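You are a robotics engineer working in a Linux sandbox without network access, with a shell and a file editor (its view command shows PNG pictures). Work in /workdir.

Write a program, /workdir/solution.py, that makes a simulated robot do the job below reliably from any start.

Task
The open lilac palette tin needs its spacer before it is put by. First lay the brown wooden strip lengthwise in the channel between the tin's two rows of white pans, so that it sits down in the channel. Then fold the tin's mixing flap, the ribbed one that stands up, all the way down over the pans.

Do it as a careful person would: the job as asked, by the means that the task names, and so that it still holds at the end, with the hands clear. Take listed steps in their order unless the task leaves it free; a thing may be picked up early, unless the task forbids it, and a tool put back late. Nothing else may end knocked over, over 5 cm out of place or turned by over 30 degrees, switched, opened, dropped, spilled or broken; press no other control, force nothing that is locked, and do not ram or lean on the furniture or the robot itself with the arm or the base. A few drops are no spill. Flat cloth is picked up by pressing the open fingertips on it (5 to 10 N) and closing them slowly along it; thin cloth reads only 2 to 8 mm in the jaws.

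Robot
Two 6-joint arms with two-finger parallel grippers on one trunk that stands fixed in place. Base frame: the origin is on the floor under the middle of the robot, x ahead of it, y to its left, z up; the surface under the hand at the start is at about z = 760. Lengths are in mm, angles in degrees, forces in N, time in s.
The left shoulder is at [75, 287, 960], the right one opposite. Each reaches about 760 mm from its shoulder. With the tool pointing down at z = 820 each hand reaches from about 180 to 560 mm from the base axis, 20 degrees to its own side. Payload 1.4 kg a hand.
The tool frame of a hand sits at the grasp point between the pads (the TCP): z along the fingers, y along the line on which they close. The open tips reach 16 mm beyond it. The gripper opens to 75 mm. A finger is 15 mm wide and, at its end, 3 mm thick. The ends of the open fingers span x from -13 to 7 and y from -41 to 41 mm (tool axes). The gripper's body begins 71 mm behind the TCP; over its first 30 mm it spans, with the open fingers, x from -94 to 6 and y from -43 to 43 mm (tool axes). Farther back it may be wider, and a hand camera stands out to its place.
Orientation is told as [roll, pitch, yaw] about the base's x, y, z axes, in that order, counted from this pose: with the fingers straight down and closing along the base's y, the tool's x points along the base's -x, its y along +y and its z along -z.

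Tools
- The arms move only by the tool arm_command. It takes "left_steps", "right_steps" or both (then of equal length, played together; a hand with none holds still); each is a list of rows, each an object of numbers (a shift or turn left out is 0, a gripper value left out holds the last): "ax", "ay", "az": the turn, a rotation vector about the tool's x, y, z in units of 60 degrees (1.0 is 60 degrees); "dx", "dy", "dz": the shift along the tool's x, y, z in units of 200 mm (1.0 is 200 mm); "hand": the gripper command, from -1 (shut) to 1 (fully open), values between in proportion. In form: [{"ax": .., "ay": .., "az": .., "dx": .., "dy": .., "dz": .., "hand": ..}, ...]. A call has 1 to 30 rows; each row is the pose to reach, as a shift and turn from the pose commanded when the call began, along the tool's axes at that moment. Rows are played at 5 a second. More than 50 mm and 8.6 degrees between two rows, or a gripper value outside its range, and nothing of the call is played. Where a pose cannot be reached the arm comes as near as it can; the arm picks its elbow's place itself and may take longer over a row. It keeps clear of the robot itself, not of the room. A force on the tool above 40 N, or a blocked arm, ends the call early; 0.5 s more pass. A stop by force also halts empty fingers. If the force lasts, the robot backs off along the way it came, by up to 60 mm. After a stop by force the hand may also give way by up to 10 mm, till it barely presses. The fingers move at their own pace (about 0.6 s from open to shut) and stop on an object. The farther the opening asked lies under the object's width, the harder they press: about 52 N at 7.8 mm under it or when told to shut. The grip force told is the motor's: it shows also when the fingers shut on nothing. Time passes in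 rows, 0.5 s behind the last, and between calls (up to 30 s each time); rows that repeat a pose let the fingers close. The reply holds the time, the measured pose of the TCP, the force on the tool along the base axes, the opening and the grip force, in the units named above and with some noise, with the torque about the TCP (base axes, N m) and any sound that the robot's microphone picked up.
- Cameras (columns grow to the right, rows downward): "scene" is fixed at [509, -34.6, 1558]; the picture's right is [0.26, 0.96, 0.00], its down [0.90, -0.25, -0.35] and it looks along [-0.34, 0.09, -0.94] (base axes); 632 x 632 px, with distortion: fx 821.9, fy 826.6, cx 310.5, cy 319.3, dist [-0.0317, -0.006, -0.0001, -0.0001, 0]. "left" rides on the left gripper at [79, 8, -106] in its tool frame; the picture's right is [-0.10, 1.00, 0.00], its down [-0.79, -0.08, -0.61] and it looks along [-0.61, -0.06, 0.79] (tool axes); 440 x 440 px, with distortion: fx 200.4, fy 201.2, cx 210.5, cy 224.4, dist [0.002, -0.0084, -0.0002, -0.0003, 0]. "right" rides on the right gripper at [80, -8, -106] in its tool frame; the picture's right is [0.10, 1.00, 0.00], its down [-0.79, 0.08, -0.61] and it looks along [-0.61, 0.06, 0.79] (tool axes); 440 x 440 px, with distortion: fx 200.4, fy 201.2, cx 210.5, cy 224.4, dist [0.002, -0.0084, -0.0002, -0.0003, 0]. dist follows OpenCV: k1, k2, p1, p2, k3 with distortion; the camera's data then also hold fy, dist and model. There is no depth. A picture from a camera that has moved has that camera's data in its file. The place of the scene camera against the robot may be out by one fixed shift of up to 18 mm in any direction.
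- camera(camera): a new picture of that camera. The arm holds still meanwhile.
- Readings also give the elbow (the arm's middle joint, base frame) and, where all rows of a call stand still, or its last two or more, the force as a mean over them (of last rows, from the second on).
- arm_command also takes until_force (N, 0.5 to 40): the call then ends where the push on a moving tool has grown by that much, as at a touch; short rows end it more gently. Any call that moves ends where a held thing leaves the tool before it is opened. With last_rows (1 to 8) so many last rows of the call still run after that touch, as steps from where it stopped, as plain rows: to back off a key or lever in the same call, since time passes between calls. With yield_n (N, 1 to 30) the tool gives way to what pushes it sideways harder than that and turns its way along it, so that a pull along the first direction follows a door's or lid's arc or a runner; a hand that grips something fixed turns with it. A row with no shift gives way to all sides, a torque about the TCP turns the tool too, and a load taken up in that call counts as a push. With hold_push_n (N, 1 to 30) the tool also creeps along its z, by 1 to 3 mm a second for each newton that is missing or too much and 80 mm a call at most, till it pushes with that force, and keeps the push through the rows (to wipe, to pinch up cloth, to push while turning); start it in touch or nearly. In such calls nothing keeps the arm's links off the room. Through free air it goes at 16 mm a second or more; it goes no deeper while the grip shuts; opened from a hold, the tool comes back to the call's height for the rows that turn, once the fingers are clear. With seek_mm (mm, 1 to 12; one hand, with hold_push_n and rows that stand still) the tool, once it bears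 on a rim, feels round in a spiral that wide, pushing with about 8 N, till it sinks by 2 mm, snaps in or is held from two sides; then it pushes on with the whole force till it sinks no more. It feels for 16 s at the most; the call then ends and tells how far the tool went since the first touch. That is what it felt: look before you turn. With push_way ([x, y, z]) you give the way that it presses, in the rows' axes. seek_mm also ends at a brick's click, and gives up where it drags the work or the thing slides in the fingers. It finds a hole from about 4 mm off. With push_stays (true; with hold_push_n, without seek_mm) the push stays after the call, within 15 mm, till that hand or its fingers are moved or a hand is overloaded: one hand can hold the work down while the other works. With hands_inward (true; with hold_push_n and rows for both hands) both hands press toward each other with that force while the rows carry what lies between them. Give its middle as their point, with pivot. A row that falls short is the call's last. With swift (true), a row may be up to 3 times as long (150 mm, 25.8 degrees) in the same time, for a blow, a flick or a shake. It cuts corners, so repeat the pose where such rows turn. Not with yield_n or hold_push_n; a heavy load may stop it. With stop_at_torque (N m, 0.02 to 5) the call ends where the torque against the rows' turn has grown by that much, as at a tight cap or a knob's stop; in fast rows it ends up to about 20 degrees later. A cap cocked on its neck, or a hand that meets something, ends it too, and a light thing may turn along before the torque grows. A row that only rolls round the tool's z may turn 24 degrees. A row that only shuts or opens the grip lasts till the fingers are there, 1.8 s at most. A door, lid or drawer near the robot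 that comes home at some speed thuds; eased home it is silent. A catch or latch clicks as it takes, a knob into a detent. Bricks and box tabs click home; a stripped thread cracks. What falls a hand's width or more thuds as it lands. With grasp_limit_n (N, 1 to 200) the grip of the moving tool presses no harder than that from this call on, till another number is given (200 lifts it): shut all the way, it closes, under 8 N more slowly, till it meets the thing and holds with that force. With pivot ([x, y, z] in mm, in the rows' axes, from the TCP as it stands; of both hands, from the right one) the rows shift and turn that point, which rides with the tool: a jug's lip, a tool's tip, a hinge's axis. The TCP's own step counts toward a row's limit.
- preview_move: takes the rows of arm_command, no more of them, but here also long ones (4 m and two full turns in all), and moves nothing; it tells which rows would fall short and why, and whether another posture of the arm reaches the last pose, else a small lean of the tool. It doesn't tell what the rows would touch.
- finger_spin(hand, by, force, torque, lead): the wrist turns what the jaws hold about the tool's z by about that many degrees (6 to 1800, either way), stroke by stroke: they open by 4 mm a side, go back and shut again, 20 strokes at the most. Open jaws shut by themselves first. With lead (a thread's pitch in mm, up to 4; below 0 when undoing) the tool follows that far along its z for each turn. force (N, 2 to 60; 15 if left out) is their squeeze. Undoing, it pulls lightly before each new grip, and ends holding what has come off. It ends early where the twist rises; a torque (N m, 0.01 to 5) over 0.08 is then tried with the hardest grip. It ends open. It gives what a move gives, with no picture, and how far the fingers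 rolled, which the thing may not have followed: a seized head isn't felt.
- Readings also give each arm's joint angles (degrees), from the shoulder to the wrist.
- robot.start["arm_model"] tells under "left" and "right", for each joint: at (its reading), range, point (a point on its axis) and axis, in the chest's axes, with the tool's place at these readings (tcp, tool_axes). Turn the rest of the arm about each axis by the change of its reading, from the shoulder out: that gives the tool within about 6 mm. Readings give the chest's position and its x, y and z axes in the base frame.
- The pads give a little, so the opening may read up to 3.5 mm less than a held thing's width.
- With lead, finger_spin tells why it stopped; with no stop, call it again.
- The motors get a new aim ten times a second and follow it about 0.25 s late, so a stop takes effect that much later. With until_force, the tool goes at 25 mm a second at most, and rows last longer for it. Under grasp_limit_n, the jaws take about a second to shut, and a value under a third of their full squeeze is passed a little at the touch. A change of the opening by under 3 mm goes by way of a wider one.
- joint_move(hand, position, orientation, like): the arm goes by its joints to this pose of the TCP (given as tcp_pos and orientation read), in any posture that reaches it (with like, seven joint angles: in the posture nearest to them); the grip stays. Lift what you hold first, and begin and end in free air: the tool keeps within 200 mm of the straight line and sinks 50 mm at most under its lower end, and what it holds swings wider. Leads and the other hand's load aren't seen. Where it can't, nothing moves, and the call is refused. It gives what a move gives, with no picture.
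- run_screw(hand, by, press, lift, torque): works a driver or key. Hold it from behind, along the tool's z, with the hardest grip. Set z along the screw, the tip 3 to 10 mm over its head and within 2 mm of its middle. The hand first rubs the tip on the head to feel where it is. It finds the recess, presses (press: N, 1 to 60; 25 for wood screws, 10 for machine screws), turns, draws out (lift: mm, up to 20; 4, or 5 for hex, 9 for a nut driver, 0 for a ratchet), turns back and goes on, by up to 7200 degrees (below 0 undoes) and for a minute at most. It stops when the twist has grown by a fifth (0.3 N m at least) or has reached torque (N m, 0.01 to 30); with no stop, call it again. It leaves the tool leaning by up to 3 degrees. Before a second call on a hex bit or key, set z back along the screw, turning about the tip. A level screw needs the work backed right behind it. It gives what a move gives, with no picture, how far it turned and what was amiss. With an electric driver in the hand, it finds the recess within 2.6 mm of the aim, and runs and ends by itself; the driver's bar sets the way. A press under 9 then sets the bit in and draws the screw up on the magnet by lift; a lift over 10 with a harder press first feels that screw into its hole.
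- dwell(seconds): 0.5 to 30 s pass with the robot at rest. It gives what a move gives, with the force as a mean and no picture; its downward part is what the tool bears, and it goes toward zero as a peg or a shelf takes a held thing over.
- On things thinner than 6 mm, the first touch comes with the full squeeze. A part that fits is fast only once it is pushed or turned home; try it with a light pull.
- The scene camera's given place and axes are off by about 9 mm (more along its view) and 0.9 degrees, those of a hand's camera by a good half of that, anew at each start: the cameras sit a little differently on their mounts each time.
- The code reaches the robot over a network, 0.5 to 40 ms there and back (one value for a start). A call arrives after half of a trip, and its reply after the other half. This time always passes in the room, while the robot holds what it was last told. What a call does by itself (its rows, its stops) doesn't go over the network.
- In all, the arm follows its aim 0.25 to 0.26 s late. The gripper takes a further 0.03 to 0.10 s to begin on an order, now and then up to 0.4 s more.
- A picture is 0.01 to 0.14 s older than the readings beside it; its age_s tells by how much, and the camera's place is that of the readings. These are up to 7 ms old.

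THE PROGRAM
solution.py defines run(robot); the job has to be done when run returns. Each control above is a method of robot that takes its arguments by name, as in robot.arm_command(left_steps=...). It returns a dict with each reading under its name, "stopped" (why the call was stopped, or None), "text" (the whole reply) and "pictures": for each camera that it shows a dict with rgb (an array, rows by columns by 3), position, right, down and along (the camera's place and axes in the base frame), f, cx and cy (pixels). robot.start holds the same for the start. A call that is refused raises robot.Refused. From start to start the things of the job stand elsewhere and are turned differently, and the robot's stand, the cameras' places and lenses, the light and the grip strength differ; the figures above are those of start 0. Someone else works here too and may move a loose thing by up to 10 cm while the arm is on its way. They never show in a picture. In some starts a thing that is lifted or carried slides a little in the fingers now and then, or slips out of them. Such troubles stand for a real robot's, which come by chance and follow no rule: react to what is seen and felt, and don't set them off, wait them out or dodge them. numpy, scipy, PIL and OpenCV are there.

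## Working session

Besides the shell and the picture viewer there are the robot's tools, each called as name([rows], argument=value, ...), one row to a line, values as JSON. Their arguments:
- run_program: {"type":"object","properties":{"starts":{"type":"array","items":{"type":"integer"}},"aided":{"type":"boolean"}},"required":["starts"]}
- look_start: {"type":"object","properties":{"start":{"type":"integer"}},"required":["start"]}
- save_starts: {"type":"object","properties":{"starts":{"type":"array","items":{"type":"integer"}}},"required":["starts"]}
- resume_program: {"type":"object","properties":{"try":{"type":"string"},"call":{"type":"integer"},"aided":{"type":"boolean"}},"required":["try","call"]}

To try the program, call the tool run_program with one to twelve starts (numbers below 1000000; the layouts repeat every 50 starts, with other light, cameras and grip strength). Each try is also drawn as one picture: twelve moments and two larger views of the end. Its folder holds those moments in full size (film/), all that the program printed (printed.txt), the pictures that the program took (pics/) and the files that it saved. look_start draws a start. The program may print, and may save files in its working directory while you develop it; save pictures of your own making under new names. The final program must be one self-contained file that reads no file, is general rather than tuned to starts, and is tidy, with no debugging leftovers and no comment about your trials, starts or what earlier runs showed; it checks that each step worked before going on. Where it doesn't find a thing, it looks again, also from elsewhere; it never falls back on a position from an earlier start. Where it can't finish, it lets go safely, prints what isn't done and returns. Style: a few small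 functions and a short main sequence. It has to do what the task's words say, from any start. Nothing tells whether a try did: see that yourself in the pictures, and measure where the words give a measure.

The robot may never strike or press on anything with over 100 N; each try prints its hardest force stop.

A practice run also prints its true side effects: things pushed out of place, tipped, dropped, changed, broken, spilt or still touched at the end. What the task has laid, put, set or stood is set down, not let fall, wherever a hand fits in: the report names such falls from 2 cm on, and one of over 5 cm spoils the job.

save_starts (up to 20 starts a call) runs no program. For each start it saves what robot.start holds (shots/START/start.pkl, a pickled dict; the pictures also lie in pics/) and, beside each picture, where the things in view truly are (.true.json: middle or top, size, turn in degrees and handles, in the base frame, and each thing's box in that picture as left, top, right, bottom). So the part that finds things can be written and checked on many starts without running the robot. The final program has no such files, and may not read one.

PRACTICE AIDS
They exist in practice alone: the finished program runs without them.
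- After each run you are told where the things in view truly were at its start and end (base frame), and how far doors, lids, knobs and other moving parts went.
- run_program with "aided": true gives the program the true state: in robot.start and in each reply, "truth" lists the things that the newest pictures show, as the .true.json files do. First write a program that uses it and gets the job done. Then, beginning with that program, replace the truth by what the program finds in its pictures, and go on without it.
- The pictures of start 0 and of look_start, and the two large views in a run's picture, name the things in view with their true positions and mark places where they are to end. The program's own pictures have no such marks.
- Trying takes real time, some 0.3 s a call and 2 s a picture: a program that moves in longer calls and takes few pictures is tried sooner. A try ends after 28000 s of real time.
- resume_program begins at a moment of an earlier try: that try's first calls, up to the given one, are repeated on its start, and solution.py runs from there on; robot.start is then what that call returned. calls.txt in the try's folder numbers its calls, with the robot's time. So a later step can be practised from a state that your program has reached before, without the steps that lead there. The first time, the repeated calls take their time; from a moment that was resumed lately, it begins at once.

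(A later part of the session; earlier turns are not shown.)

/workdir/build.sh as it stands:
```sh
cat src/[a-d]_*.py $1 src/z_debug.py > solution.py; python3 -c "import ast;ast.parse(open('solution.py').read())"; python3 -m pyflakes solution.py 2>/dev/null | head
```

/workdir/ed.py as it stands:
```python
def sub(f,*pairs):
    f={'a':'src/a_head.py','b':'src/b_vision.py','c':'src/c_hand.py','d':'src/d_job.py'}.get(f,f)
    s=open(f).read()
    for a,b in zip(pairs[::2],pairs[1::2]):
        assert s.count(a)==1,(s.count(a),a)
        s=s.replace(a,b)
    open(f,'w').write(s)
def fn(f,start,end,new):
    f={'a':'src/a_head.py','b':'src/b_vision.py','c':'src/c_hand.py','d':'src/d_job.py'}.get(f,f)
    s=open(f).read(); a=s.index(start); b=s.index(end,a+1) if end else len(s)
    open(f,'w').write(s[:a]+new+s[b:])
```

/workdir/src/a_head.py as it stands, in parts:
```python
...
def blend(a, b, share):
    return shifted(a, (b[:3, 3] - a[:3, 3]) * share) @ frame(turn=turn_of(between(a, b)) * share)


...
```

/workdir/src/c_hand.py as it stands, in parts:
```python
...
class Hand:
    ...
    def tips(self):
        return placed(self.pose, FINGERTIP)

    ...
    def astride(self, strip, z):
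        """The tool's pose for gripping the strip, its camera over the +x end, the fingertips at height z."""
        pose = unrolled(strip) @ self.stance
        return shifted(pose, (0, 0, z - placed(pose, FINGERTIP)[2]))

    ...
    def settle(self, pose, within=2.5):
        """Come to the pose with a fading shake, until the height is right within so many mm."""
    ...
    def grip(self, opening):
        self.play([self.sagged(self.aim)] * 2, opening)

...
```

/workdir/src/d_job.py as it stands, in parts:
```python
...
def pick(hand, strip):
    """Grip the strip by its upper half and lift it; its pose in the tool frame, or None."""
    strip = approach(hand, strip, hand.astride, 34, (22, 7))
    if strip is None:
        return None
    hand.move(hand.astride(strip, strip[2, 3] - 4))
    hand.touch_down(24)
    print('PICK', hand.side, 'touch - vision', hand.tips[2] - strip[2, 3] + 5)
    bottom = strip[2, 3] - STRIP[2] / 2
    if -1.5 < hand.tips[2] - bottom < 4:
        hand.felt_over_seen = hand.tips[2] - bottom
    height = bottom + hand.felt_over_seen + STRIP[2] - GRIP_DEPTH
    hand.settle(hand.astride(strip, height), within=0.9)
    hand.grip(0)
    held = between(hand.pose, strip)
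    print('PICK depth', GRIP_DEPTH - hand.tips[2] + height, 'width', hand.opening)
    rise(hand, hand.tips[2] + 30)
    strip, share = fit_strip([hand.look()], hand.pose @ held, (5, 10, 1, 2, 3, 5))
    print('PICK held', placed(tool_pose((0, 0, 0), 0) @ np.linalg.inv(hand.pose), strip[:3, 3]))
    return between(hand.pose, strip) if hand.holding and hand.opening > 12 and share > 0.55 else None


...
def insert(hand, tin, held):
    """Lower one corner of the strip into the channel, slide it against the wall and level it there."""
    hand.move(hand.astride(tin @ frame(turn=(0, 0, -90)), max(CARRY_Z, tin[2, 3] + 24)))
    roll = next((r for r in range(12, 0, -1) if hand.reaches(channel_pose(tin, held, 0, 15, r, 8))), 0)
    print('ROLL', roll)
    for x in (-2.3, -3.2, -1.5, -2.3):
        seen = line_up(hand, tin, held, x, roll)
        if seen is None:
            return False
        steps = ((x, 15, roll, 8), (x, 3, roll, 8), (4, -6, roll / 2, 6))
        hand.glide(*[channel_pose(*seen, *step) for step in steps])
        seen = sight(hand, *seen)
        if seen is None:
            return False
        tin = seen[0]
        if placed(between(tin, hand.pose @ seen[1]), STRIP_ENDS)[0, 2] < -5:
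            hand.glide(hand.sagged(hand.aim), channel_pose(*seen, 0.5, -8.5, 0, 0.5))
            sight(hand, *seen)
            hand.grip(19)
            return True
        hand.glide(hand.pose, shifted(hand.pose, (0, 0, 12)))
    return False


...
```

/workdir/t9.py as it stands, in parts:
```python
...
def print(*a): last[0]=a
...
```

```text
truly, at the start (base frame, mm): wooden strip middle [378.0, 123.0, 765.0], turned 175.0 degrees; pan rack channel top [459.0, -55.0, 765.0], turned -90.0 degrees; mixing flap middle [419.0, -55.0, 809.0], turned to 100.0 degrees (shut 0.0, open 184.0); pan rack spring tab middle [430.0, -5.0, 769.0], turned to -1.3 degrees (shut -5.0, open 12.0); half pan middle [440.0, -5.0, 770.0], turned -90.0 degrees; pan rack spring tab middle [430.0, -105.0, 769.0], turned to -1.3 degrees (shut -5.0, open 12.0); pan rack spring tab middle [430.0, -22.0, 769.0], turned to -1.3 degrees (shut -5.0, open 12.0); pan rack spring tab middle [430.0, -88.0, 769.0], turned to -1.3 degrees (shut -5.0, open 12.0); half pan middle [440.0, -105.0, 770.0], turned -90.0 degrees; half pan middle [440.0, -22.0, 770.0], turned -90.0 degrees; pan rack spring tab middle [430.0, -72.0, 769.0], turned to -1.3 degrees (shut -5.0, open 12.0); half pan middle [440.0, -88.0, 770.0], turned -90.0 degrees; pan rack spring tab middle [430.0, -38.0, 769.0], turned to -1.3 degrees (shut -5.0, open 12.0); half pan middle [440.0, -72.0, 770.0], turned -90.0 degrees; pan rack spring tab middle [430.0, -55.0, 769.0], turned to -1.3 degrees (shut -5.0, open 12.0); half pan middle [440.0, -38.0, 770.0], turned -90.0 degrees
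truly, at the end (base frame, mm): wooden strip middle [459.0, -55.0, 770.0], turned -91.0 degrees; pan rack channel top [460.0, -55.0, 765.0], turned -91.0 degrees; mixing flap middle [461.0, -54.0, 777.0], turned to -0.0 degrees (shut 0.0, open 184.0); steel ruler middle [460.0, 490.0, 761.0], turned -89.0 degrees; pencil middle [505.0, 469.0, 763.0], turned -93.0 degrees; paint tube middle [602.0, -389.0, 769.0], turned -91.0 degrees; paint tube middle [602.0, -333.0, 769.0], turned -89.0 degrees; watercolour paper sheet middle [595.0, 450.0, 760.0]; paint tube middle [603.0, -413.0, 769.0], turned -86.0 degrees; paint tube middle [607.0, -358.0, 769.0], turned -86.0 degrees; paint tube middle [604.0, -306.0, 769.0], turned -90.0 degrees; paint tube middle [600.0, -274.0, 769.0], turned -87.0 degrees; half pan middle [477.0, -105.0, 770.0], turned -91.0 degrees; paint tube middle [612.0, -437.0, 769.0], turned -78.0 degrees; eraser middle [515.0, 620.0, 766.0], turned -65.0 degrees; half pan middle [477.0, -89.0, 770.0], turned -91.0 degrees
truly, parts that move: mixing flap turns from 0 (shut) to 184 (open) degrees: 100 at the start, -0 to 100.1 on the way, -0 at the end; pan rack spring tab turns from -5 (shut) to 12 (open) degrees: -1.3 at the start, -1.3 to -1.3 on the way, -1.3 at the end; pan rack spring tab turns from -5 (shut) to 12 (open) degrees: -1.3 at the start, -1.3 to -1.3 on the way, -1.3 at the end; pan rack spring tab turns from -5 (shut) to 12 (open) degrees: -1.3 at the start, -1.3 to -1.3 on the way, -1.3 at the end; pan rack spring tab turns from -5 (shut) to 12 (open) degrees: -1.3 at the start, -1.3 to -1.3 on the way, -1.3 at the end; pan rack spring tab turns from -5 (shut) to 12 (open) degrees: -1.3 at the start, -1.3 to -1.3 on the way,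 -1.3 at the end; pan rack spring tab turns from -5 (shut) to 12 (open) degrees: -1.3 at the start, -1.3 to -1.3 on the way, -1.3 at the end; pan rack spring tab turns from -5 (shut) to 12 (open) degrees: -1.3 at the start, -1.3 to -1.3 on the way, -1.3 at the end
Done: the strip lies in the channel and the flap is down.

start 31: the program ran to its end; ended at 196 s after 123 calls; force stops 0; side effects: none; picture: runs/026_start31/film.png
truly, at the start (base frame, mm): wooden strip middle [376.0, 139.0, 765.0], turned 146.0 degrees; pan rack channel top [459.0, -55.0, 765.0], turned -90.0 degrees; mixing flap middle [419.0, -55.0, 809.0], turned to 100.0 degrees (shut 0.0, open 184.0); half pan middle [440.0, -5.0, 770.0], turned -90.0 degrees; half pan middle [440.0, -22.0, 770.0], turned -90.0 degrees; half pan middle [440.0, -38.0, 770.0], turned -90.0 degrees; half pan middle [477.0, -5.0, 770.0], turned -90.0 degrees; half pan middle [440.0, -55.0, 770.0], turned -90.0 degrees; half pan middle [477.0, -22.0, 770.0], turned -90.0 degrees; half pan middle [477.0, -38.0, 770.0], turned -90.0 degrees; half pan middle [440.0, -72.0, 770.0], turned -90.0 degrees; palette tin middle [459.0, -55.0, 769.0], turned -90.0 degrees; pan rack middle [459.0, -55.0, 768.0], turned -90.0 degrees; half pan middle [477.0, -55.0, 770.0], turned -90.0 degrees; half pan middle [440.0, -88.0, 770.0], turned -90.0 degrees; half pan middle [440.0, -105.0, 770.0], turned -90.0 degrees
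truly, at the end (base frame, mm): wooden strip middle [462.0, -53.0, 770.0], turned 90.0 degrees; pan rack channel top [462.0, -56.0, 765.0], turned -90.0 degrees; mixing flap middle [462.0, -55.0, 777.0], turned to -0.0 degrees (shut 0.0, open 184.0); steel ruler middle [460.0, 490.0, 761.0], turned -89.0 degrees; pencil middle [505.0, 469.0, 763.0], turned -93.0 degrees; paint tube middle [602.0, -389.0, 769.0], turned -91.0 degrees; paint tube middle [602.0, -333.0, 769.0], turned -89.0 degrees; paint tube middle [603.0, -413.0, 769.0], turned -86.0 degrees; paint tube middle [607.0, -358.0, 769.0], turned -86.0 degrees; paint tube middle [604.0, -306.0, 769.0], turned -90.0 degrees; watercolour paper sheet middle [595.0, 450.0, 760.0]; paint tube middle [600.0, -274.0, 769.0], turned -87.0 degrees; half pan middle [480.0, -106.0, 770.0], turned -90.0 degrees; paint tube middle [612.0, -437.0, 769.0], turned -78.0 degrees; half pan middle [480.0, -89.0, 770.0], turned -90.0 degrees; eraser middle [515.0, 620.0, 766.0], turned -65.0 degrees
truly, parts that move: mixing flap turns from 0 (shut) to 184 (open) degrees: 100 at the start, -0 to 100.1 on the way, -0 at the end; pan rack spring tab turns from -5 (shut) to 12 (open) degrees: -1.3 at the start, -1.3 to -1.3 on the way, -1.3 at the end; palette lid turns from 0 (shut) to 180 (open) degrees: 180 at the start, 180 to 180 on the way, 180 at the end; pan rack spring tab turns from -5 (shut) to 12 (open) degrees: -1.3 at the start, -1.3 to -1.3 on the way, -1.3 at the end; pan rack spring tab turns from -5 (shut) to 12 (open) degrees: -1.3 at the start, -1.3 to -1.3 on the way, -1.3 at the end; pan rack spring tab turns from -5 (shut) to 12 (open) degrees: -1.3 at the start, -1.3 to -1.3 on the way, -1.3 at the end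; pan rack spring tab turns from -5 (shut) to 12 (open) degrees: -1.3 at the start, -1.3 to -1.3 on the way, -1.3 at the end; pan rack spring tab turns from -5 (shut) to 12 (open) degrees: -1.3 at the start, -1.3 to -1.3 on the way, -1.3 at the end
Done: the strip lies in the channel and the flap is down.
```

```bash
cd /workdir && python3 sm.py 026
```

```text
start0 [120.9s] PICK r 2.0 d4.4 w13.4 held@24 [-10.2 -0.2 -2.6](340 110 795 y-155) ROLL 12 s(-4.4,22.1) s(-3.5,4.9) s(-2.3,9.1) s(-0.7,-7.7) s(0.2,-7.1) WOOD 1.00 TOP@56 x2 0.5 sv5 {[62]thud} FLAP 2.4 wood 0.0 lilac 0.8 Done:
start1 [124.1s] PICK r 1.8 d4.8 w13.7 held@23 [-9.5 -0.5 -2. ](306 47 788 y-127) ROLL 12 s(-1.3,24.1) s(-0.1,6.8) s(-3.4,6.7) s(-2.0,8.1) s(0.1,-7.4) s(0.2,-5.5) WOOD 1.00 TOP@56 x1 1.3 sv7 {[62]thud} FLAP 2.6 wood 0.0 lilac 0.8 Done:
start2 [118.3s] PICK r 1.5 d5.7 w13.9 held@24 [-9.6 -0. -1.2](321 122 796 y-18) ROLL 12 s(2.7,19.5) s(-1.7,3.9) s(-0.1,-7.4) s(0.5,-5.5) WOOD 1.00 TOP@52 x3 1.0 sv7 {[59]thud} FLAP 2.4 wood 0.0 lilac 0.6 Done:
start4 [219.5s] PICK l 1.2 d5.5 w13.8 held@23 [10.8 0. -4.4](305 109 791 y-50) PICK r 1.4 d4.9 w13.7 held@65 [-10.4 -0.9 -1.7](278 -21 791 y-93) ROLL 12 s(3.9,17.7) s(-2.7,7.5) s(-1.7,8.0) s(0.2,-2.9) s(-0.2,3.8) s(-4.8,7.0) s(-4.2,7.9) s(-2.3,7.4) s(0.2,-2.8) s(-1.5,4.9) s(-1.7,8.7) s(-1.7,-6.9) s(-0.5,-6.7) WOOD 1.00 TOP@112 x4 0.3 sv5 {[119]thud} FLAP 2.5 wood 0.0 lilac 0.6 Done:
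start5 [176.3s] PICK l 2.5 d4.1 w13.9 held@23 [12.5 0.6 -7.5](362 130 789 y-31) PICK r 1.6 d5.0 w13.7 held@64 [-10.7 -0.6 -1.6](341 -25 789 y-96) <65:tin 0.14> ROLL 12 s(2.1,20.7) s(-3.8,3.6) s(-1.4,7.5) s(-0.6,-6.6) s(0.3,-5.6) WOOD 1.00 TOP@96 x4 0.8 sv6 {[103]thud} FLAP 2.4 wood 0.0 lilac 0.7 Done:
start6 [160.2s] PICK r 1.6 d2.6 w13.7 held@25 [-10.6 -0.6 -3.9](406 115 794 y54) ROLL 12 s(0.9,14.5) s(-5.1,7.8) s(-0.8,9.6) s(-3.6,5.6) s(-2.5,5.4) s(0.7,-2.0) s(-0.8,4.5) s(-4.1,9.6) s(-2.6,7.9) s(-0.7,-7.7) s(-0.0,-7.6) WOOD 1.00 TOP@68 x1 1.1 sv6 {[76]thud} FLAP 2.1 wood 0.0 lilac 0.9 Done:
start12 [159.9s] PICK r 2.8 d0.2 w13.7 held@26 [-10.6 -0.6 -7.2](411 161 801 y38) <27:tin 0.40> ROLL 10 s(-2.9,12.9) s(-4.5,7.1) s(-1.7,5.3) s(5.7,-2.1) s(4.7,7.8) s(-3.3,6.5) s(-0.7,-7.4) s(-0.9,-8.6) <51:tin 0.61> WOOD 1.00 TOP@63 x2 -0.1 sv10 {[70]thud} FLAP 2.2 wood 0.0 lilac 0.7 Done:
start26 [143.9s] <8:str 0.50> PICK r 2.2 d4.6 w13.9 held@24 [-10.6 -0.4 -2.5](301 82 795 y-86) <25:tin 0.12> ROLL 12 s(-6.1,16.2) s(-2.9,5.6) s(-2.1,7.7) s(0.8,-1.3) s(-0.4,8.2) s(-1.8,8.1) s(-3.2,7.9) s(-0.4,-7.1) s(0.1,-7.1) WOOD 1.00 TOP@62 x0 0.3 sv7 {[68]thud} FLAP 2.4 wood 0.0 lilac 0.8 Done:
start27 [266.3s] <8:str 0.61> PICK l 1.3 d4.2 w13.8 held@23 [10.1 -0.1 -6. ](374 185 789 y-28) PICK r 1.9 d5.3 w13.7 held@65 [-11.1 -0.6 -1.5](373 16 794 y-91) ROLL 8 s(3.6,24.1) s(-2.9,3.6) s(-2.9,6.8) s(2.6,0.9) s(2.4,11.2) s(-3.6,7.4) s(1.1,-1.9) s(1.0,12.5) s(-0.8,6.9) s(0.7,-1.8) s(-1.2,5.9) s(-1.7,6.1) s(-0.3,-6.6) s(0.1,-5.0) WOOD 1.00 TOP@121 x2 1.2 sv8 {[129]thud} FLAP 2.7 wood 0.0 lilac 0.8 Done:
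start28 [121.6s] PICK r 1.2 d4.5 w13.8 held@25 [-9.5 -0.3 -1.8](328 136 794 y68) ROLL 12 s(-2.6,24.0) s(-0.9,6.8) s(-2.9,7.2) s(-0.3,-6.0) s(-0.0,-5.5) WOOD 1.00 TOP@56 x1 1.2 sv5 {[64]thud} FLAP 2.7 wood 0.0 lilac 0.9 Done:
start29 [135.1s] PICK r 1.5 d5.1 w13.6 held@24 [-11.4 0.2 -1.4](376 120 795 y175) ROLL 12 s(0.4,25.3) s(-2.0,5.8) s(-2.2,5.7) s(-1.3,8.3) s(-2.4,7.1) s(-0.4,-7.2) s(0.3,-6.6) WOOD 1.00 TOP@60 x0 0.7 sv6 {[67]thud} FLAP 2.9 wood 0.0 lilac 0.9 Done:
start31 [195.8s] <13:str 0.04> PICK l 3.0 d4.5 w13.7 held@37 [ 9.1 -0.1 -7.2](365 207 790 y141) PICK r 1.8 d4.4 w13.8 held@77 [-10.3 -0.5 -2.1](329 -43 790 y92) ROLL 12 s(-4.8,21.1) s(-1.3,8.9) s(-0.4,-6.4) s(0.0,-6.2) WOOD 1.00 TOP@107 x-1 1.2 sv6 {[114]thud} FLAP 2.8 wood 0.0 lilac 0.8 Done:
```

```bash
cd /workdir && sed -n '/\[14\]/,/\[27\]/p' runs/026_start12/trace.txt | cut -c1-170; echo; sed -n '/\[15\]/,/\[26\]/p' runs/026_start6/trace.txt | cut -c1-170
```

```text
   [14] r 31.5 [400.0, 169.6, 797.7] [2.6, -30.0, 38.6] F [2.1, 2.5, 0.0] w 33.6  
   [15] picture right [([412.0, 163.0, 765.0], 38.0, 0, None), ([469.0, -5.0, 809.0], None, None, 100.0)]
      fit strip_marks [409.6 178.8 774.2] [   0.8    0.4 -140.3] 1.00
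   [16] r 32.4 [400.0, 170.9, 793.9] [2.7, -30.2, 38.6] F [-3.1, -3.3, 1.7] w 33.6  
   [17] r 33.1 [401.4, 172.5, 789.4] [2.8, -30.7, 38.5] F [2.8, 4.7, 0.8] w 33.6  
   [18] r 34.0 [400.6, 173.1, 789.0] [2.8, -30.8, 38.5] F [4.9, 6.7, 1.4] w 33.6  
   [19] r 34.7 [401.0, 172.7, 788.5] [2.8, -30.7, 38.5] F [0.2, 0.4, 3.9] w 33.6  
PICK right touch - vision 2.81937672372419
   [20] r 40.2 [399.9, 171.0, 792.4] [2.6, -30.1, 38.4] F [2.3, 3.9, -0.1] w 33.6  
   [21] r 45.6 [399.7, 170.0, 790.1] [2.9, -29.9, 38.3] F [1.2, 2.2, 0.3] w 33.6  
   [22] r 51.0 [400.0, 170.9, 793.8] [2.7, -30.0, 38.6] F [-2.2, -3.6, -1.1] w 33.6  
SETTLED 3 0.07527878034022706
   [23] r 52.1 [401.5, 172.5, 798.3] [2.8, -30.3, 38.5] F [-2.1, -2.7, 0.0] w 13.7  
PICK depth 0.21669399137090295 width 13.7
   [24] r 53.0 [398.7, 168.1, 813.5] [2.2, -28.6, 38.8] F [-2.3, -2.7, -2.4] w 13.7  
   [25] r 53.8 [399.1, 170.2, 832.1] [2.4, -29.2, 38.8] F [-5.1, -8.0, -2.5] w 13.7  
   [26] picture right [([411.0, 161.0, 801.0], 38.0, 1, None), ([469.0, -5.0, 809.0], None, None, 100.0)]
      fit strip_marks [408.4 178.6 808.3] [   1.1   -0.2 -140.4] 1.00
PICK held [-10.6  -0.6  -7.2]
   [27] picture scene [([411.0, 162.0, 801.0], 38.0, 1, None), ([469.0, -5.0, 809.0], None, None, 100.0)]

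   [15] picture right [([407.0, 116.0, 765.0], 54.0, 0, None), ([469.0, -55.0, 809.0], None, None, 100.0)]
      fit strip_marks [398.2 140.  781.4] [   0.4    1.  -125.8] 1.00
   [16] r 31.4 [392.1, 131.7, 802.4] [2.2, -33.5, 53.1] F [-1.5, -2.1, 1.4] w 33.7  
   [17] r 32.1 [391.3, 130.3, 794.9] [2.2, -32.9, 53.1] F [-1.2, -1.5, 0.9] w 33.7  
   [18] r 32.8 [392.2, 132.2, 795.1] [2.2, -33.4, 53.2] F [-0.4, -0.7, 1.1] w 33.7  
   [19] r 33.6 [392.2, 132.6, 794.4] [2.2, -33.5, 53.2] F [-1.4, -1.1, 3.3] w 33.7  
PICK right touch - vision 1.570060997472865
   [20] r 39.1 [390.4, 129.5, 798.4] [2.3, -32.7, 53.2] F [-1.1, -1.3, -0.3] w 33.7  
   [21] r 44.5 [391.1, 129.5, 800.0] [2.1, -32.7, 53.3] F [-1.5, -1.8, -0.4] w 33.7  
SETTLED 2 0.3680909301099291
   [22] r 45.6 [391.5, 130.6, 801.8] [2.1, -32.8, 53.3] F [-2.6, -3.6, 0.4] w 13.7  
PICK depth 2.6313456958868073 width 13.7
   [23] r 46.5 [390.9, 128.7, 821.0] [2.2, -31.9, 53.3] F [4.8, 5.5, -1.1] w 13.7  
   [24] r 47.3 [390.7, 128.2, 830.6] [2.2, -32.0, 53.3] F [0.3, 2.2, -3.7] w 13.7  
   [25] picture right [([406.0, 115.0, 794.0], 54.0, 1, None), ([469.0, -55.0, 809.0], None, None, 100.0)]
      fit strip_marks [397.6 139.  810.2] [  -0.     0.5 -125.9] 1.00
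PICK held [-10.6  -0.6  -3.9]
   [26] picture scene [([406.0, 115.0, 794.0], 54.0, 1, None), ([469.0, -55.0, 809.0], None, None, 100.0)]
```

```bash
cd /workdir && sed -n '/^ROLL/,/^WOOD 1/p' runs/026_start27/trace.txt | grep -v "fit " | cut -c1-150; echo;  sed -n '/^ROLL/,/^WOOD 1/p' runs/026_start4/trace.txt | grep -v "fit " | cut -c1-150 | head -36
```

```text
ROLL 8
   [71] picture right [([512.0, -4.0, 805.0], -89.0, 2, None), ([469.0, -5.0, 809.0], None, None, 100.0)]
SIGHT [  3.6 -51.1  24.1   2.5  56.9  25.7] tips 31.199279939835964
   [72] r 113.3 [507.9, -16.4, 805.8] [12.3, -34.1, 83.7] F [9.5, 3.6, -0.5] w 13.7  
   [73] r 118.7 [509.9, -15.9, 812.4] [11.9, -34.3, 83.9] F [-5.9, -3.0, -0.5] w 13.7  
   [74] r 124.1 [508.2, -16.7, 806.7] [12.3, -34.0, 83.8] F [1.0, 0.9, 0.6] w 13.7  
SETTLED 3 1.8341315272073189
   [75] picture right [([506.0, -4.0, 791.0], -90.0, 12, None), ([469.0, -5.0, 809.0], None, None, 100.0)]
SIGHT [ -2.9 -50.2   3.6  -4.2  56.6  19.6] tips 16.230038854214754
   [76] r 130.1 [508.5, -17.5, 807.5] [11.9, -33.4, 83.3] F [11.9, 4.8, -1.3] w 13.7  
   [77] r 135.7 [508.4, -18.1, 809.1] [11.8, -33.4, 83.2] F [-9.4, -3.0, -0.5] w 13.7  
SETTLED 2 1.1432611337614844
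   [78] picture right [([506.0, -6.0, 794.0], -91.0, 11, None), ([469.0, -5.0, 809.0], None, None, 100.0)]
SIGHT [ -2.9 -52.3   6.8  -2.3  54.7  21.4] tips 18.822797839441037
   [79] r 142.7 [514.4, -13.9, 801.4] [6.7, -32.8, 85.6] F [5.8, 1.3, 1.3] w 13.7  
   [80] picture right [([514.0, -2.0, 787.0], -91.0, 8, None), ([469.0, -5.0, 809.0], None, None, 100.0)]
SIGHT [  2.6 -49.3   0.9   3.9  58.   12.5] tips 11.884263571322581
   [81] r 147.1 [514.6, -14.4, 812.2] [6.8, -32.8, 85.5] F [6.5, 2.5, -0.2] w 13.7  
   [82] picture right [([513.0, -2.0, 797.0], -90.0, 8, None), ([469.0, -5.0, 809.0], None, None, 100.1)]
SIGHT [  2.4 -49.   11.2   3.9  58.4  22.8] tips 22.215547176926567
   [83] r 153.3 [509.9, -16.9, 809.9] [12.8, -34.2, 83.4] F [-7.0, -3.4, -0.8] w 13.7  
   [84] picture right [([508.0, -5.0, 795.0], -90.0, 12, None), ([469.0, -5.0, 809.0], None, None, 100.1)]
SIGHT [ -3.6 -50.8   7.4  -3.3  56.   23.4] tips 19.998332188286
   [85] r 160.5 [513.8, -16.0, 798.5] [8.1, -32.7, 85.3] F [-8.6, -3.9, 0.6] w 13.7  
   [86] picture right [([513.0, -5.0, 784.0], -90.0, 8, None), ([469.0, -5.0, 809.0], None, None, 100.1)]
SIGHT [  1.1 -51.8  -1.9   2.6  55.5   9.8] tips 9.046768469846743
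   [87] r 164.7 [514.4, -16.0, 812.9] [7.9, -32.8, 85.7] F [-5.7, -2.2, -0.6] w 13.7  
   [88] picture right [([513.0, -4.0, 798.0], -90.0, 8, None), ([470.0, -5.0, 809.0], None, None, 100.1)]
SIGHT [  1.  -51.   12.5   1.9  56.3  24.3] tips 23.523754256988088
   [89] r 170.9 [513.7, -17.0, 809.5] [12.4, -34.4, 84.3] F [5.3, 1.9, -0.6] w 13.7  
   [90] picture right [([511.0, -4.0, 794.0], -89.0, 12, None), ([470.0, -5.0, 809.0], None, None, 100.1)]
SIGHT [ -0.8 -51.3   6.9  -1.2  55.6  22.5] tips 19.276609540457
   [91] r 177.9 [515.2, -14.2, 798.2] [8.1, -33.0, 85.7] F [-10.8, -4.4, 1.6] w 13.7  
   [92] picture right [([515.0, -3.0, 784.0], -90.0, 8, None), ([471.0, -6.0, 809.0], None, None, 100.1)]
SIGHT [  0.7 -50.7  -1.8   3.1  56.7   9.3] tips 8.834654667268207
   [93] r 182.2 [514.2, -15.0, 806.5] [8.2, -32.9, 85.5] F [1.7, 1.0, -0.3] w 13.7  
   [94] picture right [([513.0, -4.0, 791.0], -90.0, 8, None), ([471.0, -6.0, 809.0], None, None, 100.1)]
SIGHT [ -1.2 -50.9   5.9   2.2  56.5  16.7] tips 16.404831671738734
   [95] r 188.5 [512.9, -15.1, 806.4] [13.0, -34.8, 85.0] F [10.0, 4.2, -2.3] w 13.7  
   [96] r 193.8 [514.5, -17.1, 809.0] [12.6, -34.9, 85.0] F [3.7, 1.7, 0.5] w 13.7  
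SETTLED 2 0.38693715291185526
   [97] picture right [([512.0, -5.0, 794.0], -88.0, 12, None), ([471.0, -6.0, 809.0], None, None, 100.1)]
SIGHT [ -1.7 -51.4   6.1  -1.7  55.5  22. ] tips 18.546887461429446
   [98] r 200.8 [517.2, -14.9, 793.1] [8.0, -33.3, 87.3] F [-3.0, -2.5, 0.1] w 13.7  
   [99] picture right [([516.0, -3.0, 778.0], -88.0, 8, None), ([473.0, -6.0, 809.0], None, None, 100.2)]
SIGHT [ -0.3 -48.4  -6.6   1.2  59.1   3.1] tips 2.923851862771148
   [100] r 204.9 [517.1, -15.5, 791.9] [2.5, -29.7, 90.7] F [7.0, 1.8, 0.9] w 13.7  
   [101] picture right [([517.0, -6.0, 776.0], -87.0, 3, None), ([475.0, -6.0, 809.0], None, None, 100.2)]
SIGHT [  0.1 -51.6  -5.    0.7  56.4  -2.7] tips 1.986963122034382
   [102] r 208.0 [517.6, -15.7, 792.1] [2.5, -29.9, 90.7] F [0.4, 0.0, -0.8] w 18.7  
   [103] r 209.7 [508.8, -22.7, 883.7] [3.0, -29.4, 90.2] F [13.8, 6.8, 0.2] w 18.7  
   [104] r 210.5 [504.8, -25.2, 884.3] [3.4, -29.2, 90.0] F [-3.2, -0.6, -2.0] w 18.7  
   [105] r 213.8 [304.5, -367.5, 952.8] [1.8, -11.1, 29.4] F [2.6, -0.6, 1.3] w 18.7  
   [106] picture scene [([517.0, -5.0, 770.0], -88.0, 0, None), ([475.0, -6.0, 809.0], None, None, 100.2)]
   [107] r 218.4 [518.2, -51.8, 895.5] [0.6, -26.8, 93.1] F [-13.8, -5.8, -3.3] w 75.1  
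   [108] picture right [([517.0, -5.0, 770.0], -88.0, 0, None), ([475.0, -6.0, 809.0], None, None, 100.2)]
   [109] picture right [([517.0, -5.0, 770.0], -88.0, 0, None), ([475.0, -6.0, 809.0], None, None, 100.2)]
WOOD 1.0

ROLL 12
   [70] picture right [([413.0, -59.0, 799.0], -90.0, 0, None), ([369.0, -55.0, 809.0], None, None, 100.0)]
SIGHT [  3.9 -55.8  17.7   4.1  52.2  18.2] tips 24.63972426015155
   [71] r 110.1 [407.6, -59.4, 816.0] [14.2, -37.8, 81.6] F [-1.3, -0.2, -0.2] w 13.7  
   [72] picture right [([408.0, -52.0, 796.0], -90.0, 15, None), ([369.0, -55.0, 809.0], None, None, 100.0)]
SIGHT [ -2.7 -47.    7.5  -3.4  59.7  23.9] tips 20.36376305881906
   [73] r 116.1 [408.6, -63.0, 815.8] [14.1, -37.1, 81.4] F [0.1, -0.1, -0.3] w 13.7  
   [74] picture right [([409.0, -56.0, 796.0], -90.0, 15, None), ([369.0, -55.0, 809.0], None, None, 100.0)]
SIGHT [ -1.7 -51.5   8.   -1.8  55.4  23.2] tips 20.37379012906178
   [75] r 123.4 [409.1, -60.3, 803.7] [7.5, -36.1, 83.9] F [-5.1, -2.0, 4.7] w 13.7  
   [76] picture right [([412.0, -55.0, 783.0], -91.0, 9, None), ([369.0, -55.0, 809.0], None, None, 100.0)]
SIGHT [  0.2 -51.   -2.9   2.4  56.3   8.4] tips 8.107271678912962
   [77] r 127.6 [408.3, -60.2, 811.6] [7.6, -36.1, 83.7] F [2.6, 0.9, -1.0] w 13.7  
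   [78] picture right [([411.0, -55.0, 790.0], -91.0, 9, None), ([369.0, -55.0, 809.0], None, None, 100.1)]
SIGHT [ -0.2 -50.7   3.8   1.6  56.7  15.1] tips 14.779208555492545
   [79] r 133.7 [406.1, -60.7, 815.1] [14.0, -37.7, 81.6] F [2.8, 0.5, -0.1] w 13.7  
   [80] picture right [([406.0, -54.0, 795.0], -90.0, 14, None), ([369.0, -55.0, 809.0], None, None, 100.1)]
SIGHT [ -4.8 -48.7   7.   -4.8  58.2  22.6] tips 19.495429428260355
   [81] r 139.6 [407.0, -64.0, 815.6] [14.3, -37.2, 81.3] F [3.0, 1.4, 0.0] w 13.7  
   [82] picture right [([407.0, -56.0, 796.0], -90.0, 15, None), ([369.0, -55.0, 809.0], None, None, 100.1)]
SIGHT [ -4.2 -51.4   7.9  -4.4  55.6  22.7] tips 20.04654386063642
   [83] r 145.6 [408.2, -62.6, 815.3] [14.0, -37.5, 81.5] F [-1.6, 0.0, 0.1] w 13.7  
   [84] picture right [([408.0, -56.0, 795.0], -90.0, 14, None), ([369.0, -55.0, 809.0], None, None, 100.1)]
SIGHT [ -2.3 -50.7   7.4  -2.6  56.2  22.7] tips 19.7841927849661
   [85] r 152.8 [410.4, -62.3, 803.6] [7.6, -36.4, 83.9] F [-2.3, -2.0, 4.7] w 13.5  
   [86] picture right [([412.0, -55.0, 783.0], -90.0, 9, None), ([369.0, -55.0, 809.0], None, None, 100.1)]
SIGHT [  0.2 -51.1  -2.8   1.9  56.3   8.1] tips 7.9835541521494235
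   [87] r 157.1 [408.5, -63.0, 812.1] [8.1, -36.3, 83.8] F [-3.3, -0.8, -1.0] w 13.5  
   [88] picture right [([410.0, -57.0, 791.0], -90.0, 9, None), ([369.0, -55.0, 809.0], None, None, 100.1)]
SIGHT [ -1.5 -52.6   4.9   0.   54.8  15.9] tips 15.717493369393722
   [89] r 163.2 [409.7, -62.3, 816.6] [14.5, -38.1, 82.0] F [-1.1, -0.7, -0.5] w 13.5  
   [90] picture right [([410.0, -55.0, 797.0], -89.0, 15, None), ([369.0, -55.0, 809.0], None, None, 100.1)]
SIGHT [ -1.7 -50.5   8.7  -2.5  56.4  24.4] tips 21.190779536177008
   [91] r 170.3 [411.5, -61.6, 798.3] [8.0, -36.8, 84.5] F [1.2, -0.7, 0.9] w 13.5  
   [92] picture right [([414.0, -56.0, 778.0], -90.0, 10, None), ([371.0, -56.0, 809.0], None, None, 100.1)]
SIGHT [ -1.7 -49.2  -6.9   1.4  58.4   2.3] tips 2.454001572793775
```

```bash
cd /workdir && python3 - <<'E'
from ed import *
sub('d',"steps = ((x, 15, roll, 8), (x, 3, roll, 8), (4, -6, roll / 2, 6))","steps = ((x, 15, roll, 8), (x, 0.5, roll, 8), (4, -6, roll / 2, 6))",
"""    hand.settle(hand.astride(strip, height), within=0.9)
    hand.grip(0)
""","""    for again in (True, True, False):
        hand.settle(hand.astride(strip, height), within=0.9)
        hand.grip(0)
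        if not again or hand.tips[2] < height + 2.5:
            break
        print('REGRIP', hand.tips[2] - height)
        hand.grip(34)
        hand.aim = blend(hand.aim, hand.told, 0.5)
""")
E
sh build.sh
```

```text
(no output)
```

run_program(starts=[4,6,12,26,27,32,33,34,36,37,38,39], aided=true)

```text
start 4: the program ran to its end; ended at 195 s after 112 calls; force stops 0; side effects: none; picture: runs/027_start4/film.png
truly, at the start (base frame, mm): wooden strip middle [307.0, 108.0, 765.0], turned -51.0 degrees; pan rack channel top [409.0, -55.0, 765.0], turned -90.0 degrees; mixing flap middle [369.0, -55.0, 809.0], turned to 100.0 degrees (shut 0.0, open 184.0); half pan middle [390.0, -5.0, 770.0], turned -90.0 degrees; half pan middle [390.0, -22.0, 770.0], turned -90.0 degrees; half pan middle [427.0, -5.0, 770.0], turned -90.0 degrees; half pan middle [390.0, -38.0, 770.0], turned -90.0 degrees; half pan middle [427.0, -22.0, 770.0], turned -90.0 degrees; half pan middle [390.0, -55.0, 770.0], turned -90.0 degrees; half pan middle [427.0, -38.0, 770.0], turned -90.0 degrees; half pan middle [390.0, -105.0, 770.0], turned -90.0 degrees; palette tin middle [409.0, -55.0, 769.0], turned -90.0 degrees; pan rack middle [409.0, -55.0, 768.0], turned -90.0 degrees; half pan middle [390.0, -88.0, 770.0], turned -90.0 degrees; half pan middle [390.0, -72.0, 770.0], turned -90.0 degrees; half pan middle [427.0, -55.0, 770.0], turned -90.0 degrees
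truly, at the end (base frame, mm): wooden strip middle [411.0, -57.0, 770.0], turned -88.0 degrees; pan rack channel top [412.0, -55.0, 765.0], turned -88.0 degrees; mixing flap middle [412.0, -55.0, 777.0], turned to -0.0 degrees (shut 0.0, open 184.0); steel ruler middle [410.0, 490.0, 761.0], turned -89.0 degrees; pencil middle [455.0, 469.0, 763.0], turned -93.0 degrees; paint tube middle [552.0, -333.0, 769.0], turned -89.0 degrees; paint tube middle [552.0, -389.0, 769.0], turned -91.0 degrees; paint tube middle [557.0, -358.0, 769.0], turned -86.0 degrees; paint tube middle [553.0, -413.0, 769.0], turned -86.0 degrees; paint tube middle [554.0, -306.0, 769.0], turned -90.0 degrees; paint tube middle [550.0, -274.0, 769.0], turned -87.0 degrees; watercolour paper sheet middle [545.0, 450.0, 760.0]; paint tube middle [562.0, -437.0, 769.0], turned -78.0 degrees; tube cap middle [591.0, -389.0, 774.0], turned -91.0 degrees; tube cap middle [591.0, -410.0, 774.0], turned -86.0 degrees; tube cap middle [596.0, -356.0, 774.0], turned -86.0 degrees
truly, parts that move: mixing flap turns from 0 (shut) to 184 (open) degrees: 100 at the start, -0 to 100.2 on the way, -0 at the end; pan rack spring tab turns from -5 (shut) to 12 (open) degrees: -1.3 at the start, -1.3 to -1.3 on the way, -1.3 at the end; pan rack spring tab turns from -5 (shut) to 12 (open) degrees: -1.3 at the start, -1.3 to -1.3 on the way, -1.3 at the end; pan rack spring tab turns from -5 (shut) to 12 (open) degrees: -1.3 at the start, -1.4 to -1.3 on the way, -1.4 at the end; pan rack spring tab turns from -5 (shut) to 12 (open) degrees: -1.3 at the start, -1.3 to -1.3 on the way, -1.3 at the end; pan rack spring tab turns from -5 (shut) to 12 (open) degrees: -1.3 at the start, -1.3 to -1.3 on the way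, -1.3 at the end; pan rack spring tab turns from -5 (shut) to 12 (open) degrees: -1.3 at the start, -1.3 to -1.3 on the way, -1.3 at the end; pan rack spring tab turns from -5 (shut) to 12 (open) degrees: -0 at the start, -0 to -0 on the way, -0 at the end
Done: the strip lies in the channel and the flap is down.

start 6: the program ran to its end; ended at 170 s after 78 calls; force stops 0; side effects: none; picture: runs/027_start6/film.png
truly, at the start (base frame, mm): wooden strip middle [407.0, 116.0, 765.0], turned 54.0 degrees; pan rack channel top [509.0, -55.0, 765.0], turned -90.0 degrees; mixing flap middle [469.0, -55.0, 809.0], turned to 100.0 degrees (shut 0.0, open 184.0); pan rack spring tab middle [480.0, -105.0, 769.0], turned to -1.3 degrees (shut -5.0, open 12.0); pan rack spring tab middle [480.0, -88.0, 769.0], turned to -1.3 degrees (shut -5.0, open 12.0); pan rack spring tab middle [480.0, -72.0, 769.0], turned to -1.3 degrees (shut -5.0, open 12.0); half pan middle [490.0, -105.0, 770.0], turned -90.0 degrees; half pan middle [490.0, -88.0, 770.0], turned -90.0 degrees; pan rack spring tab middle [480.0, -55.0, 769.0], turned to -1.3 degrees (shut -5.0, open 12.0); half pan middle [490.0, -72.0, 770.0], turned -90.0 degrees; pan rack spring tab middle [480.0, -38.0, 769.0], turned to -1.3 degrees (shut -5.0, open 12.0); half pan middle [490.0, -55.0, 770.0], turned -90.0 degrees; pan rack spring tab middle [480.0, -5.0, 769.0], turned to -1.3 degrees (shut -5.0, open 12.0); pan rack spring tab middle [480.0, -22.0, 769.0], turned to -1.3 degrees (shut -5.0, open 12.0); half pan middle [490.0, -38.0, 770.0], turned -90.0 degrees; half pan middle [490.0, -5.0, 770.0], turned -90.0 degrees
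truly, at the end (base frame, mm): wooden strip middle [514.0, -53.0, 770.0], turned 90.0 degrees; pan rack channel top [514.0, -56.0, 765.0], turned -90.0 degrees; mixing flap middle [515.0, -55.0, 777.0], turned to -0.0 degrees (shut 0.0, open 184.0); steel ruler middle [510.0, 490.0, 761.0], turned -89.0 degrees; pencil middle [555.0, 469.0, 763.0], turned -93.0 degrees; paint tube middle [652.0, -333.0, 769.0], turned -89.0 degrees; paint tube middle [652.0, -389.0, 769.0], turned -91.0 degrees; paint tube middle [653.0, -413.0, 769.0], turned -86.0 degrees; paint tube middle [657.0, -358.0, 769.0], turned -86.0 degrees; paint tube middle [654.0, -306.0, 769.0], turned -90.0 degrees; paint tube middle [650.0, -274.0, 769.0], turned -87.0 degrees; watercolour paper sheet middle [645.0, 450.0, 760.0]; paint tube middle [662.0, -437.0, 769.0], turned -78.0 degrees; eraser middle [565.0, 620.0, 766.0], turned -65.0 degrees; pan rack middle [514.0, -56.0, 768.0], turned -90.0 degrees; palette tin middle [515.0, -55.0, 769.0], turned -90.0 degrees
truly, parts that move: mixing flap turns from 0 (shut) to 184 (open) degrees: 100 at the start, -0 to 100.5 on the way, -0 at the end; pan rack spring tab turns from -5 (shut) to 12 (open) degrees: -1.3 at the start, -1.3 to -1.3 on the way, -1.3 at the end; pan rack spring tab turns from -5 (shut) to 12 (open) degrees: -1.3 at the start, -1.3 to -1.3 on the way, -1.3 at the end; pan rack spring tab turns from -5 (shut) to 12 (open) degrees: -1.3 at the start, -1.3 to -1.3 on the way, -1.3 at the end; pan rack spring tab turns from -5 (shut) to 12 (open) degrees: -1.3 at the start, -1.3 to -1.3 on the way, -1.3 at the end; pan rack spring tab turns from -5 (shut) to 12 (open) degrees: -1.3 at the start, -1.3 to -1.3 on the way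, -1.3 at the end; pan rack spring tab turns from -5 (shut) to 12 (open) degrees: -1.3 at the start, -1.3 to -1.3 on the way, -1.3 at the end; pan rack spring tab turns from -5 (shut) to 12 (open) degrees: -1.3 at the start, -1.3 to -1.3 on the way, -1.3 at the end
Done: the strip lies in the channel and the flap is down.

start 12: the program ran to its end; ended at 371 s after 154 calls; force stops 0; side effects: none; picture: runs/027_start12/film.png
truly, at the start (base frame, mm): wooden strip middle [412.0, 163.0, 765.0], turned 38.0 degrees; pan rack channel top [509.0, -5.0, 765.0], turned -90.0 degrees; mixing flap middle [469.0, -5.0, 809.0], turned to 100.0 degrees (shut 0.0, open 184.0); half pan middle [490.0, -55.0, 770.0], turned -90.0 degrees; half pan middle [490.0, -38.0, 770.0], turned -90.0 degrees; half pan middle [490.0, -22.0, 770.0], turned -90.0 degrees; half pan middle [490.0, -5.0, 770.0], turned -90.0 degrees; half pan middle [490.0, 12.0, 770.0], turned -90.0 degrees; half pan middle [490.0, 28.0, 770.0], turned -90.0 degrees; steel ruler middle [510.0, 540.0, 761.0], turned -89.0 degrees; palette tin middle [509.0, -5.0, 769.0], turned -90.0 degrees; pan rack middle [509.0, -5.0, 768.0], turned -90.0 degrees; half pan middle [490.0, 45.0, 770.0], turned -90.0 degrees; half pan middle [527.0, -55.0, 770.0], turned -90.0 degrees; half pan middle [527.0, -39.0, 770.0], turned -90.0 degrees; half pan middle [527.0, -22.0, 770.0], turned -90.0 degrees
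truly, at the end (base frame, mm): wooden strip middle [516.0, -6.0, 770.0], turned 91.0 degrees; pan rack channel top [516.0, -4.0, 765.0], turned -89.0 degrees; mixing flap middle [515.0, -4.0, 777.0], turned to -0.0 degrees (shut 0.0, open 184.0); steel ruler middle [510.0, 540.0, 761.0], turned -89.0 degrees; pencil middle [555.0, 519.0, 763.0], turned -93.0 degrees; paint tube middle [653.0, -363.0, 769.0], turned -86.0 degrees; paint tube middle [652.0, -339.0, 769.0], turned -91.0 degrees; paint tube middle [652.0, -283.0, 769.0], turned -89.0 degrees; paint tube middle [657.0, -308.0, 769.0], turned -86.0 degrees; paint tube middle [662.0, -387.0, 769.0], turned -78.0 degrees; paint tube middle [654.0, -256.0, 769.0], turned -90.0 degrees; half pan middle [497.0, 45.0, 770.0], turned -89.0 degrees; watercolour paper sheet middle [645.0, 500.0, 760.0]; paint tube middle [650.0, -224.0, 769.0], turned -87.0 degrees; tube cap middle [691.0, -360.0, 774.0], turned -86.0 degrees; tube cap middle [691.0, -339.0, 774.0], turned -91.0 degrees
truly, parts that move: mixing flap turns from 0 (shut) to 184 (open) degrees: 100 at the start, -0 to 100.3 on the way, -0 at the end; palette lid turns from 0 (shut) to 180 (open) degrees: 180 at the start, 180 to 180 on the way, 180 at the end; pan rack spring tab turns from -5 (shut) to 12 (open) degrees: -1.3 at the start, -1.3 to -1.3 on the way, -1.3 at the end; pan rack spring tab turns from -5 (shut) to 12 (open) degrees: -1.3 at the start, -1.3 to -1.3 on the way, -1.3 at the end; pan rack spring tab turns from -5 (shut) to 12 (open) degrees: -1.3 at the start, -1.3 to -1.3 on the way, -1.3 at the end; pan rack spring tab turns from -5 (shut) to 12 (open) degrees: -1.3 at the start, -1.3 to -1.3 on the way, -1.3 at the end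; pan rack spring tab turns from -5 (shut) to 12 (open) degrees: -1.3 at the start, -1.3 to -1.3 on the way, -1.3 at the end; pan rack spring tab turns from -5 (shut) to 12 (open) degrees: -1.4 at the start, -1.4 to -1.3 on the way, -1.3 at the end
Done: the strip lies in the channel and the flap is down.

start 26: the program ran to its end; ended at 209 s after 112 calls; force stops 0; side effects: pan tipped; pan tipped; pan was pushed out of place; pan was pushed out of place; pan was pushed out of place; pan was pushed out of place; picture: runs/027_start26/film.png
truly, at the start (base frame, mm): wooden strip middle [302.0, 84.0, 765.0], turned -86.0 degrees; pan rack channel top [409.0, -105.0, 765.0], turned -90.0 degrees; mixing flap middle [369.0, -105.0, 809.0], turned to 100.0 degrees (shut 0.0, open 184.0); half pan middle [390.0, -55.0, 770.0], turned -90.0 degrees; half pan middle [390.0, -72.0, 770.0], turned -90.0 degrees; half pan middle [390.0, -88.0, 770.0], turned -90.0 degrees; half pan middle [427.0, -55.0, 770.0], turned -90.0 degrees; half pan middle [390.0, -105.0, 770.0], turned -90.0 degrees; half pan middle [427.0, -72.0, 770.0], turned -90.0 degrees; half pan middle [390.0, -155.0, 770.0], turned -90.0 degrees; half pan middle [390.0, -138.0, 770.0], turned -90.0 degrees; half pan middle [390.0, -122.0, 770.0], turned -90.0 degrees; half pan middle [427.0, -88.0, 770.0], turned -90.0 degrees; palette tin middle [409.0, -105.0, 769.0], turned -90.0 degrees; pan rack middle [409.0, -105.0, 768.0], turned -90.0 degrees; half pan middle [427.0, -105.0, 770.0], turned -90.0 degrees
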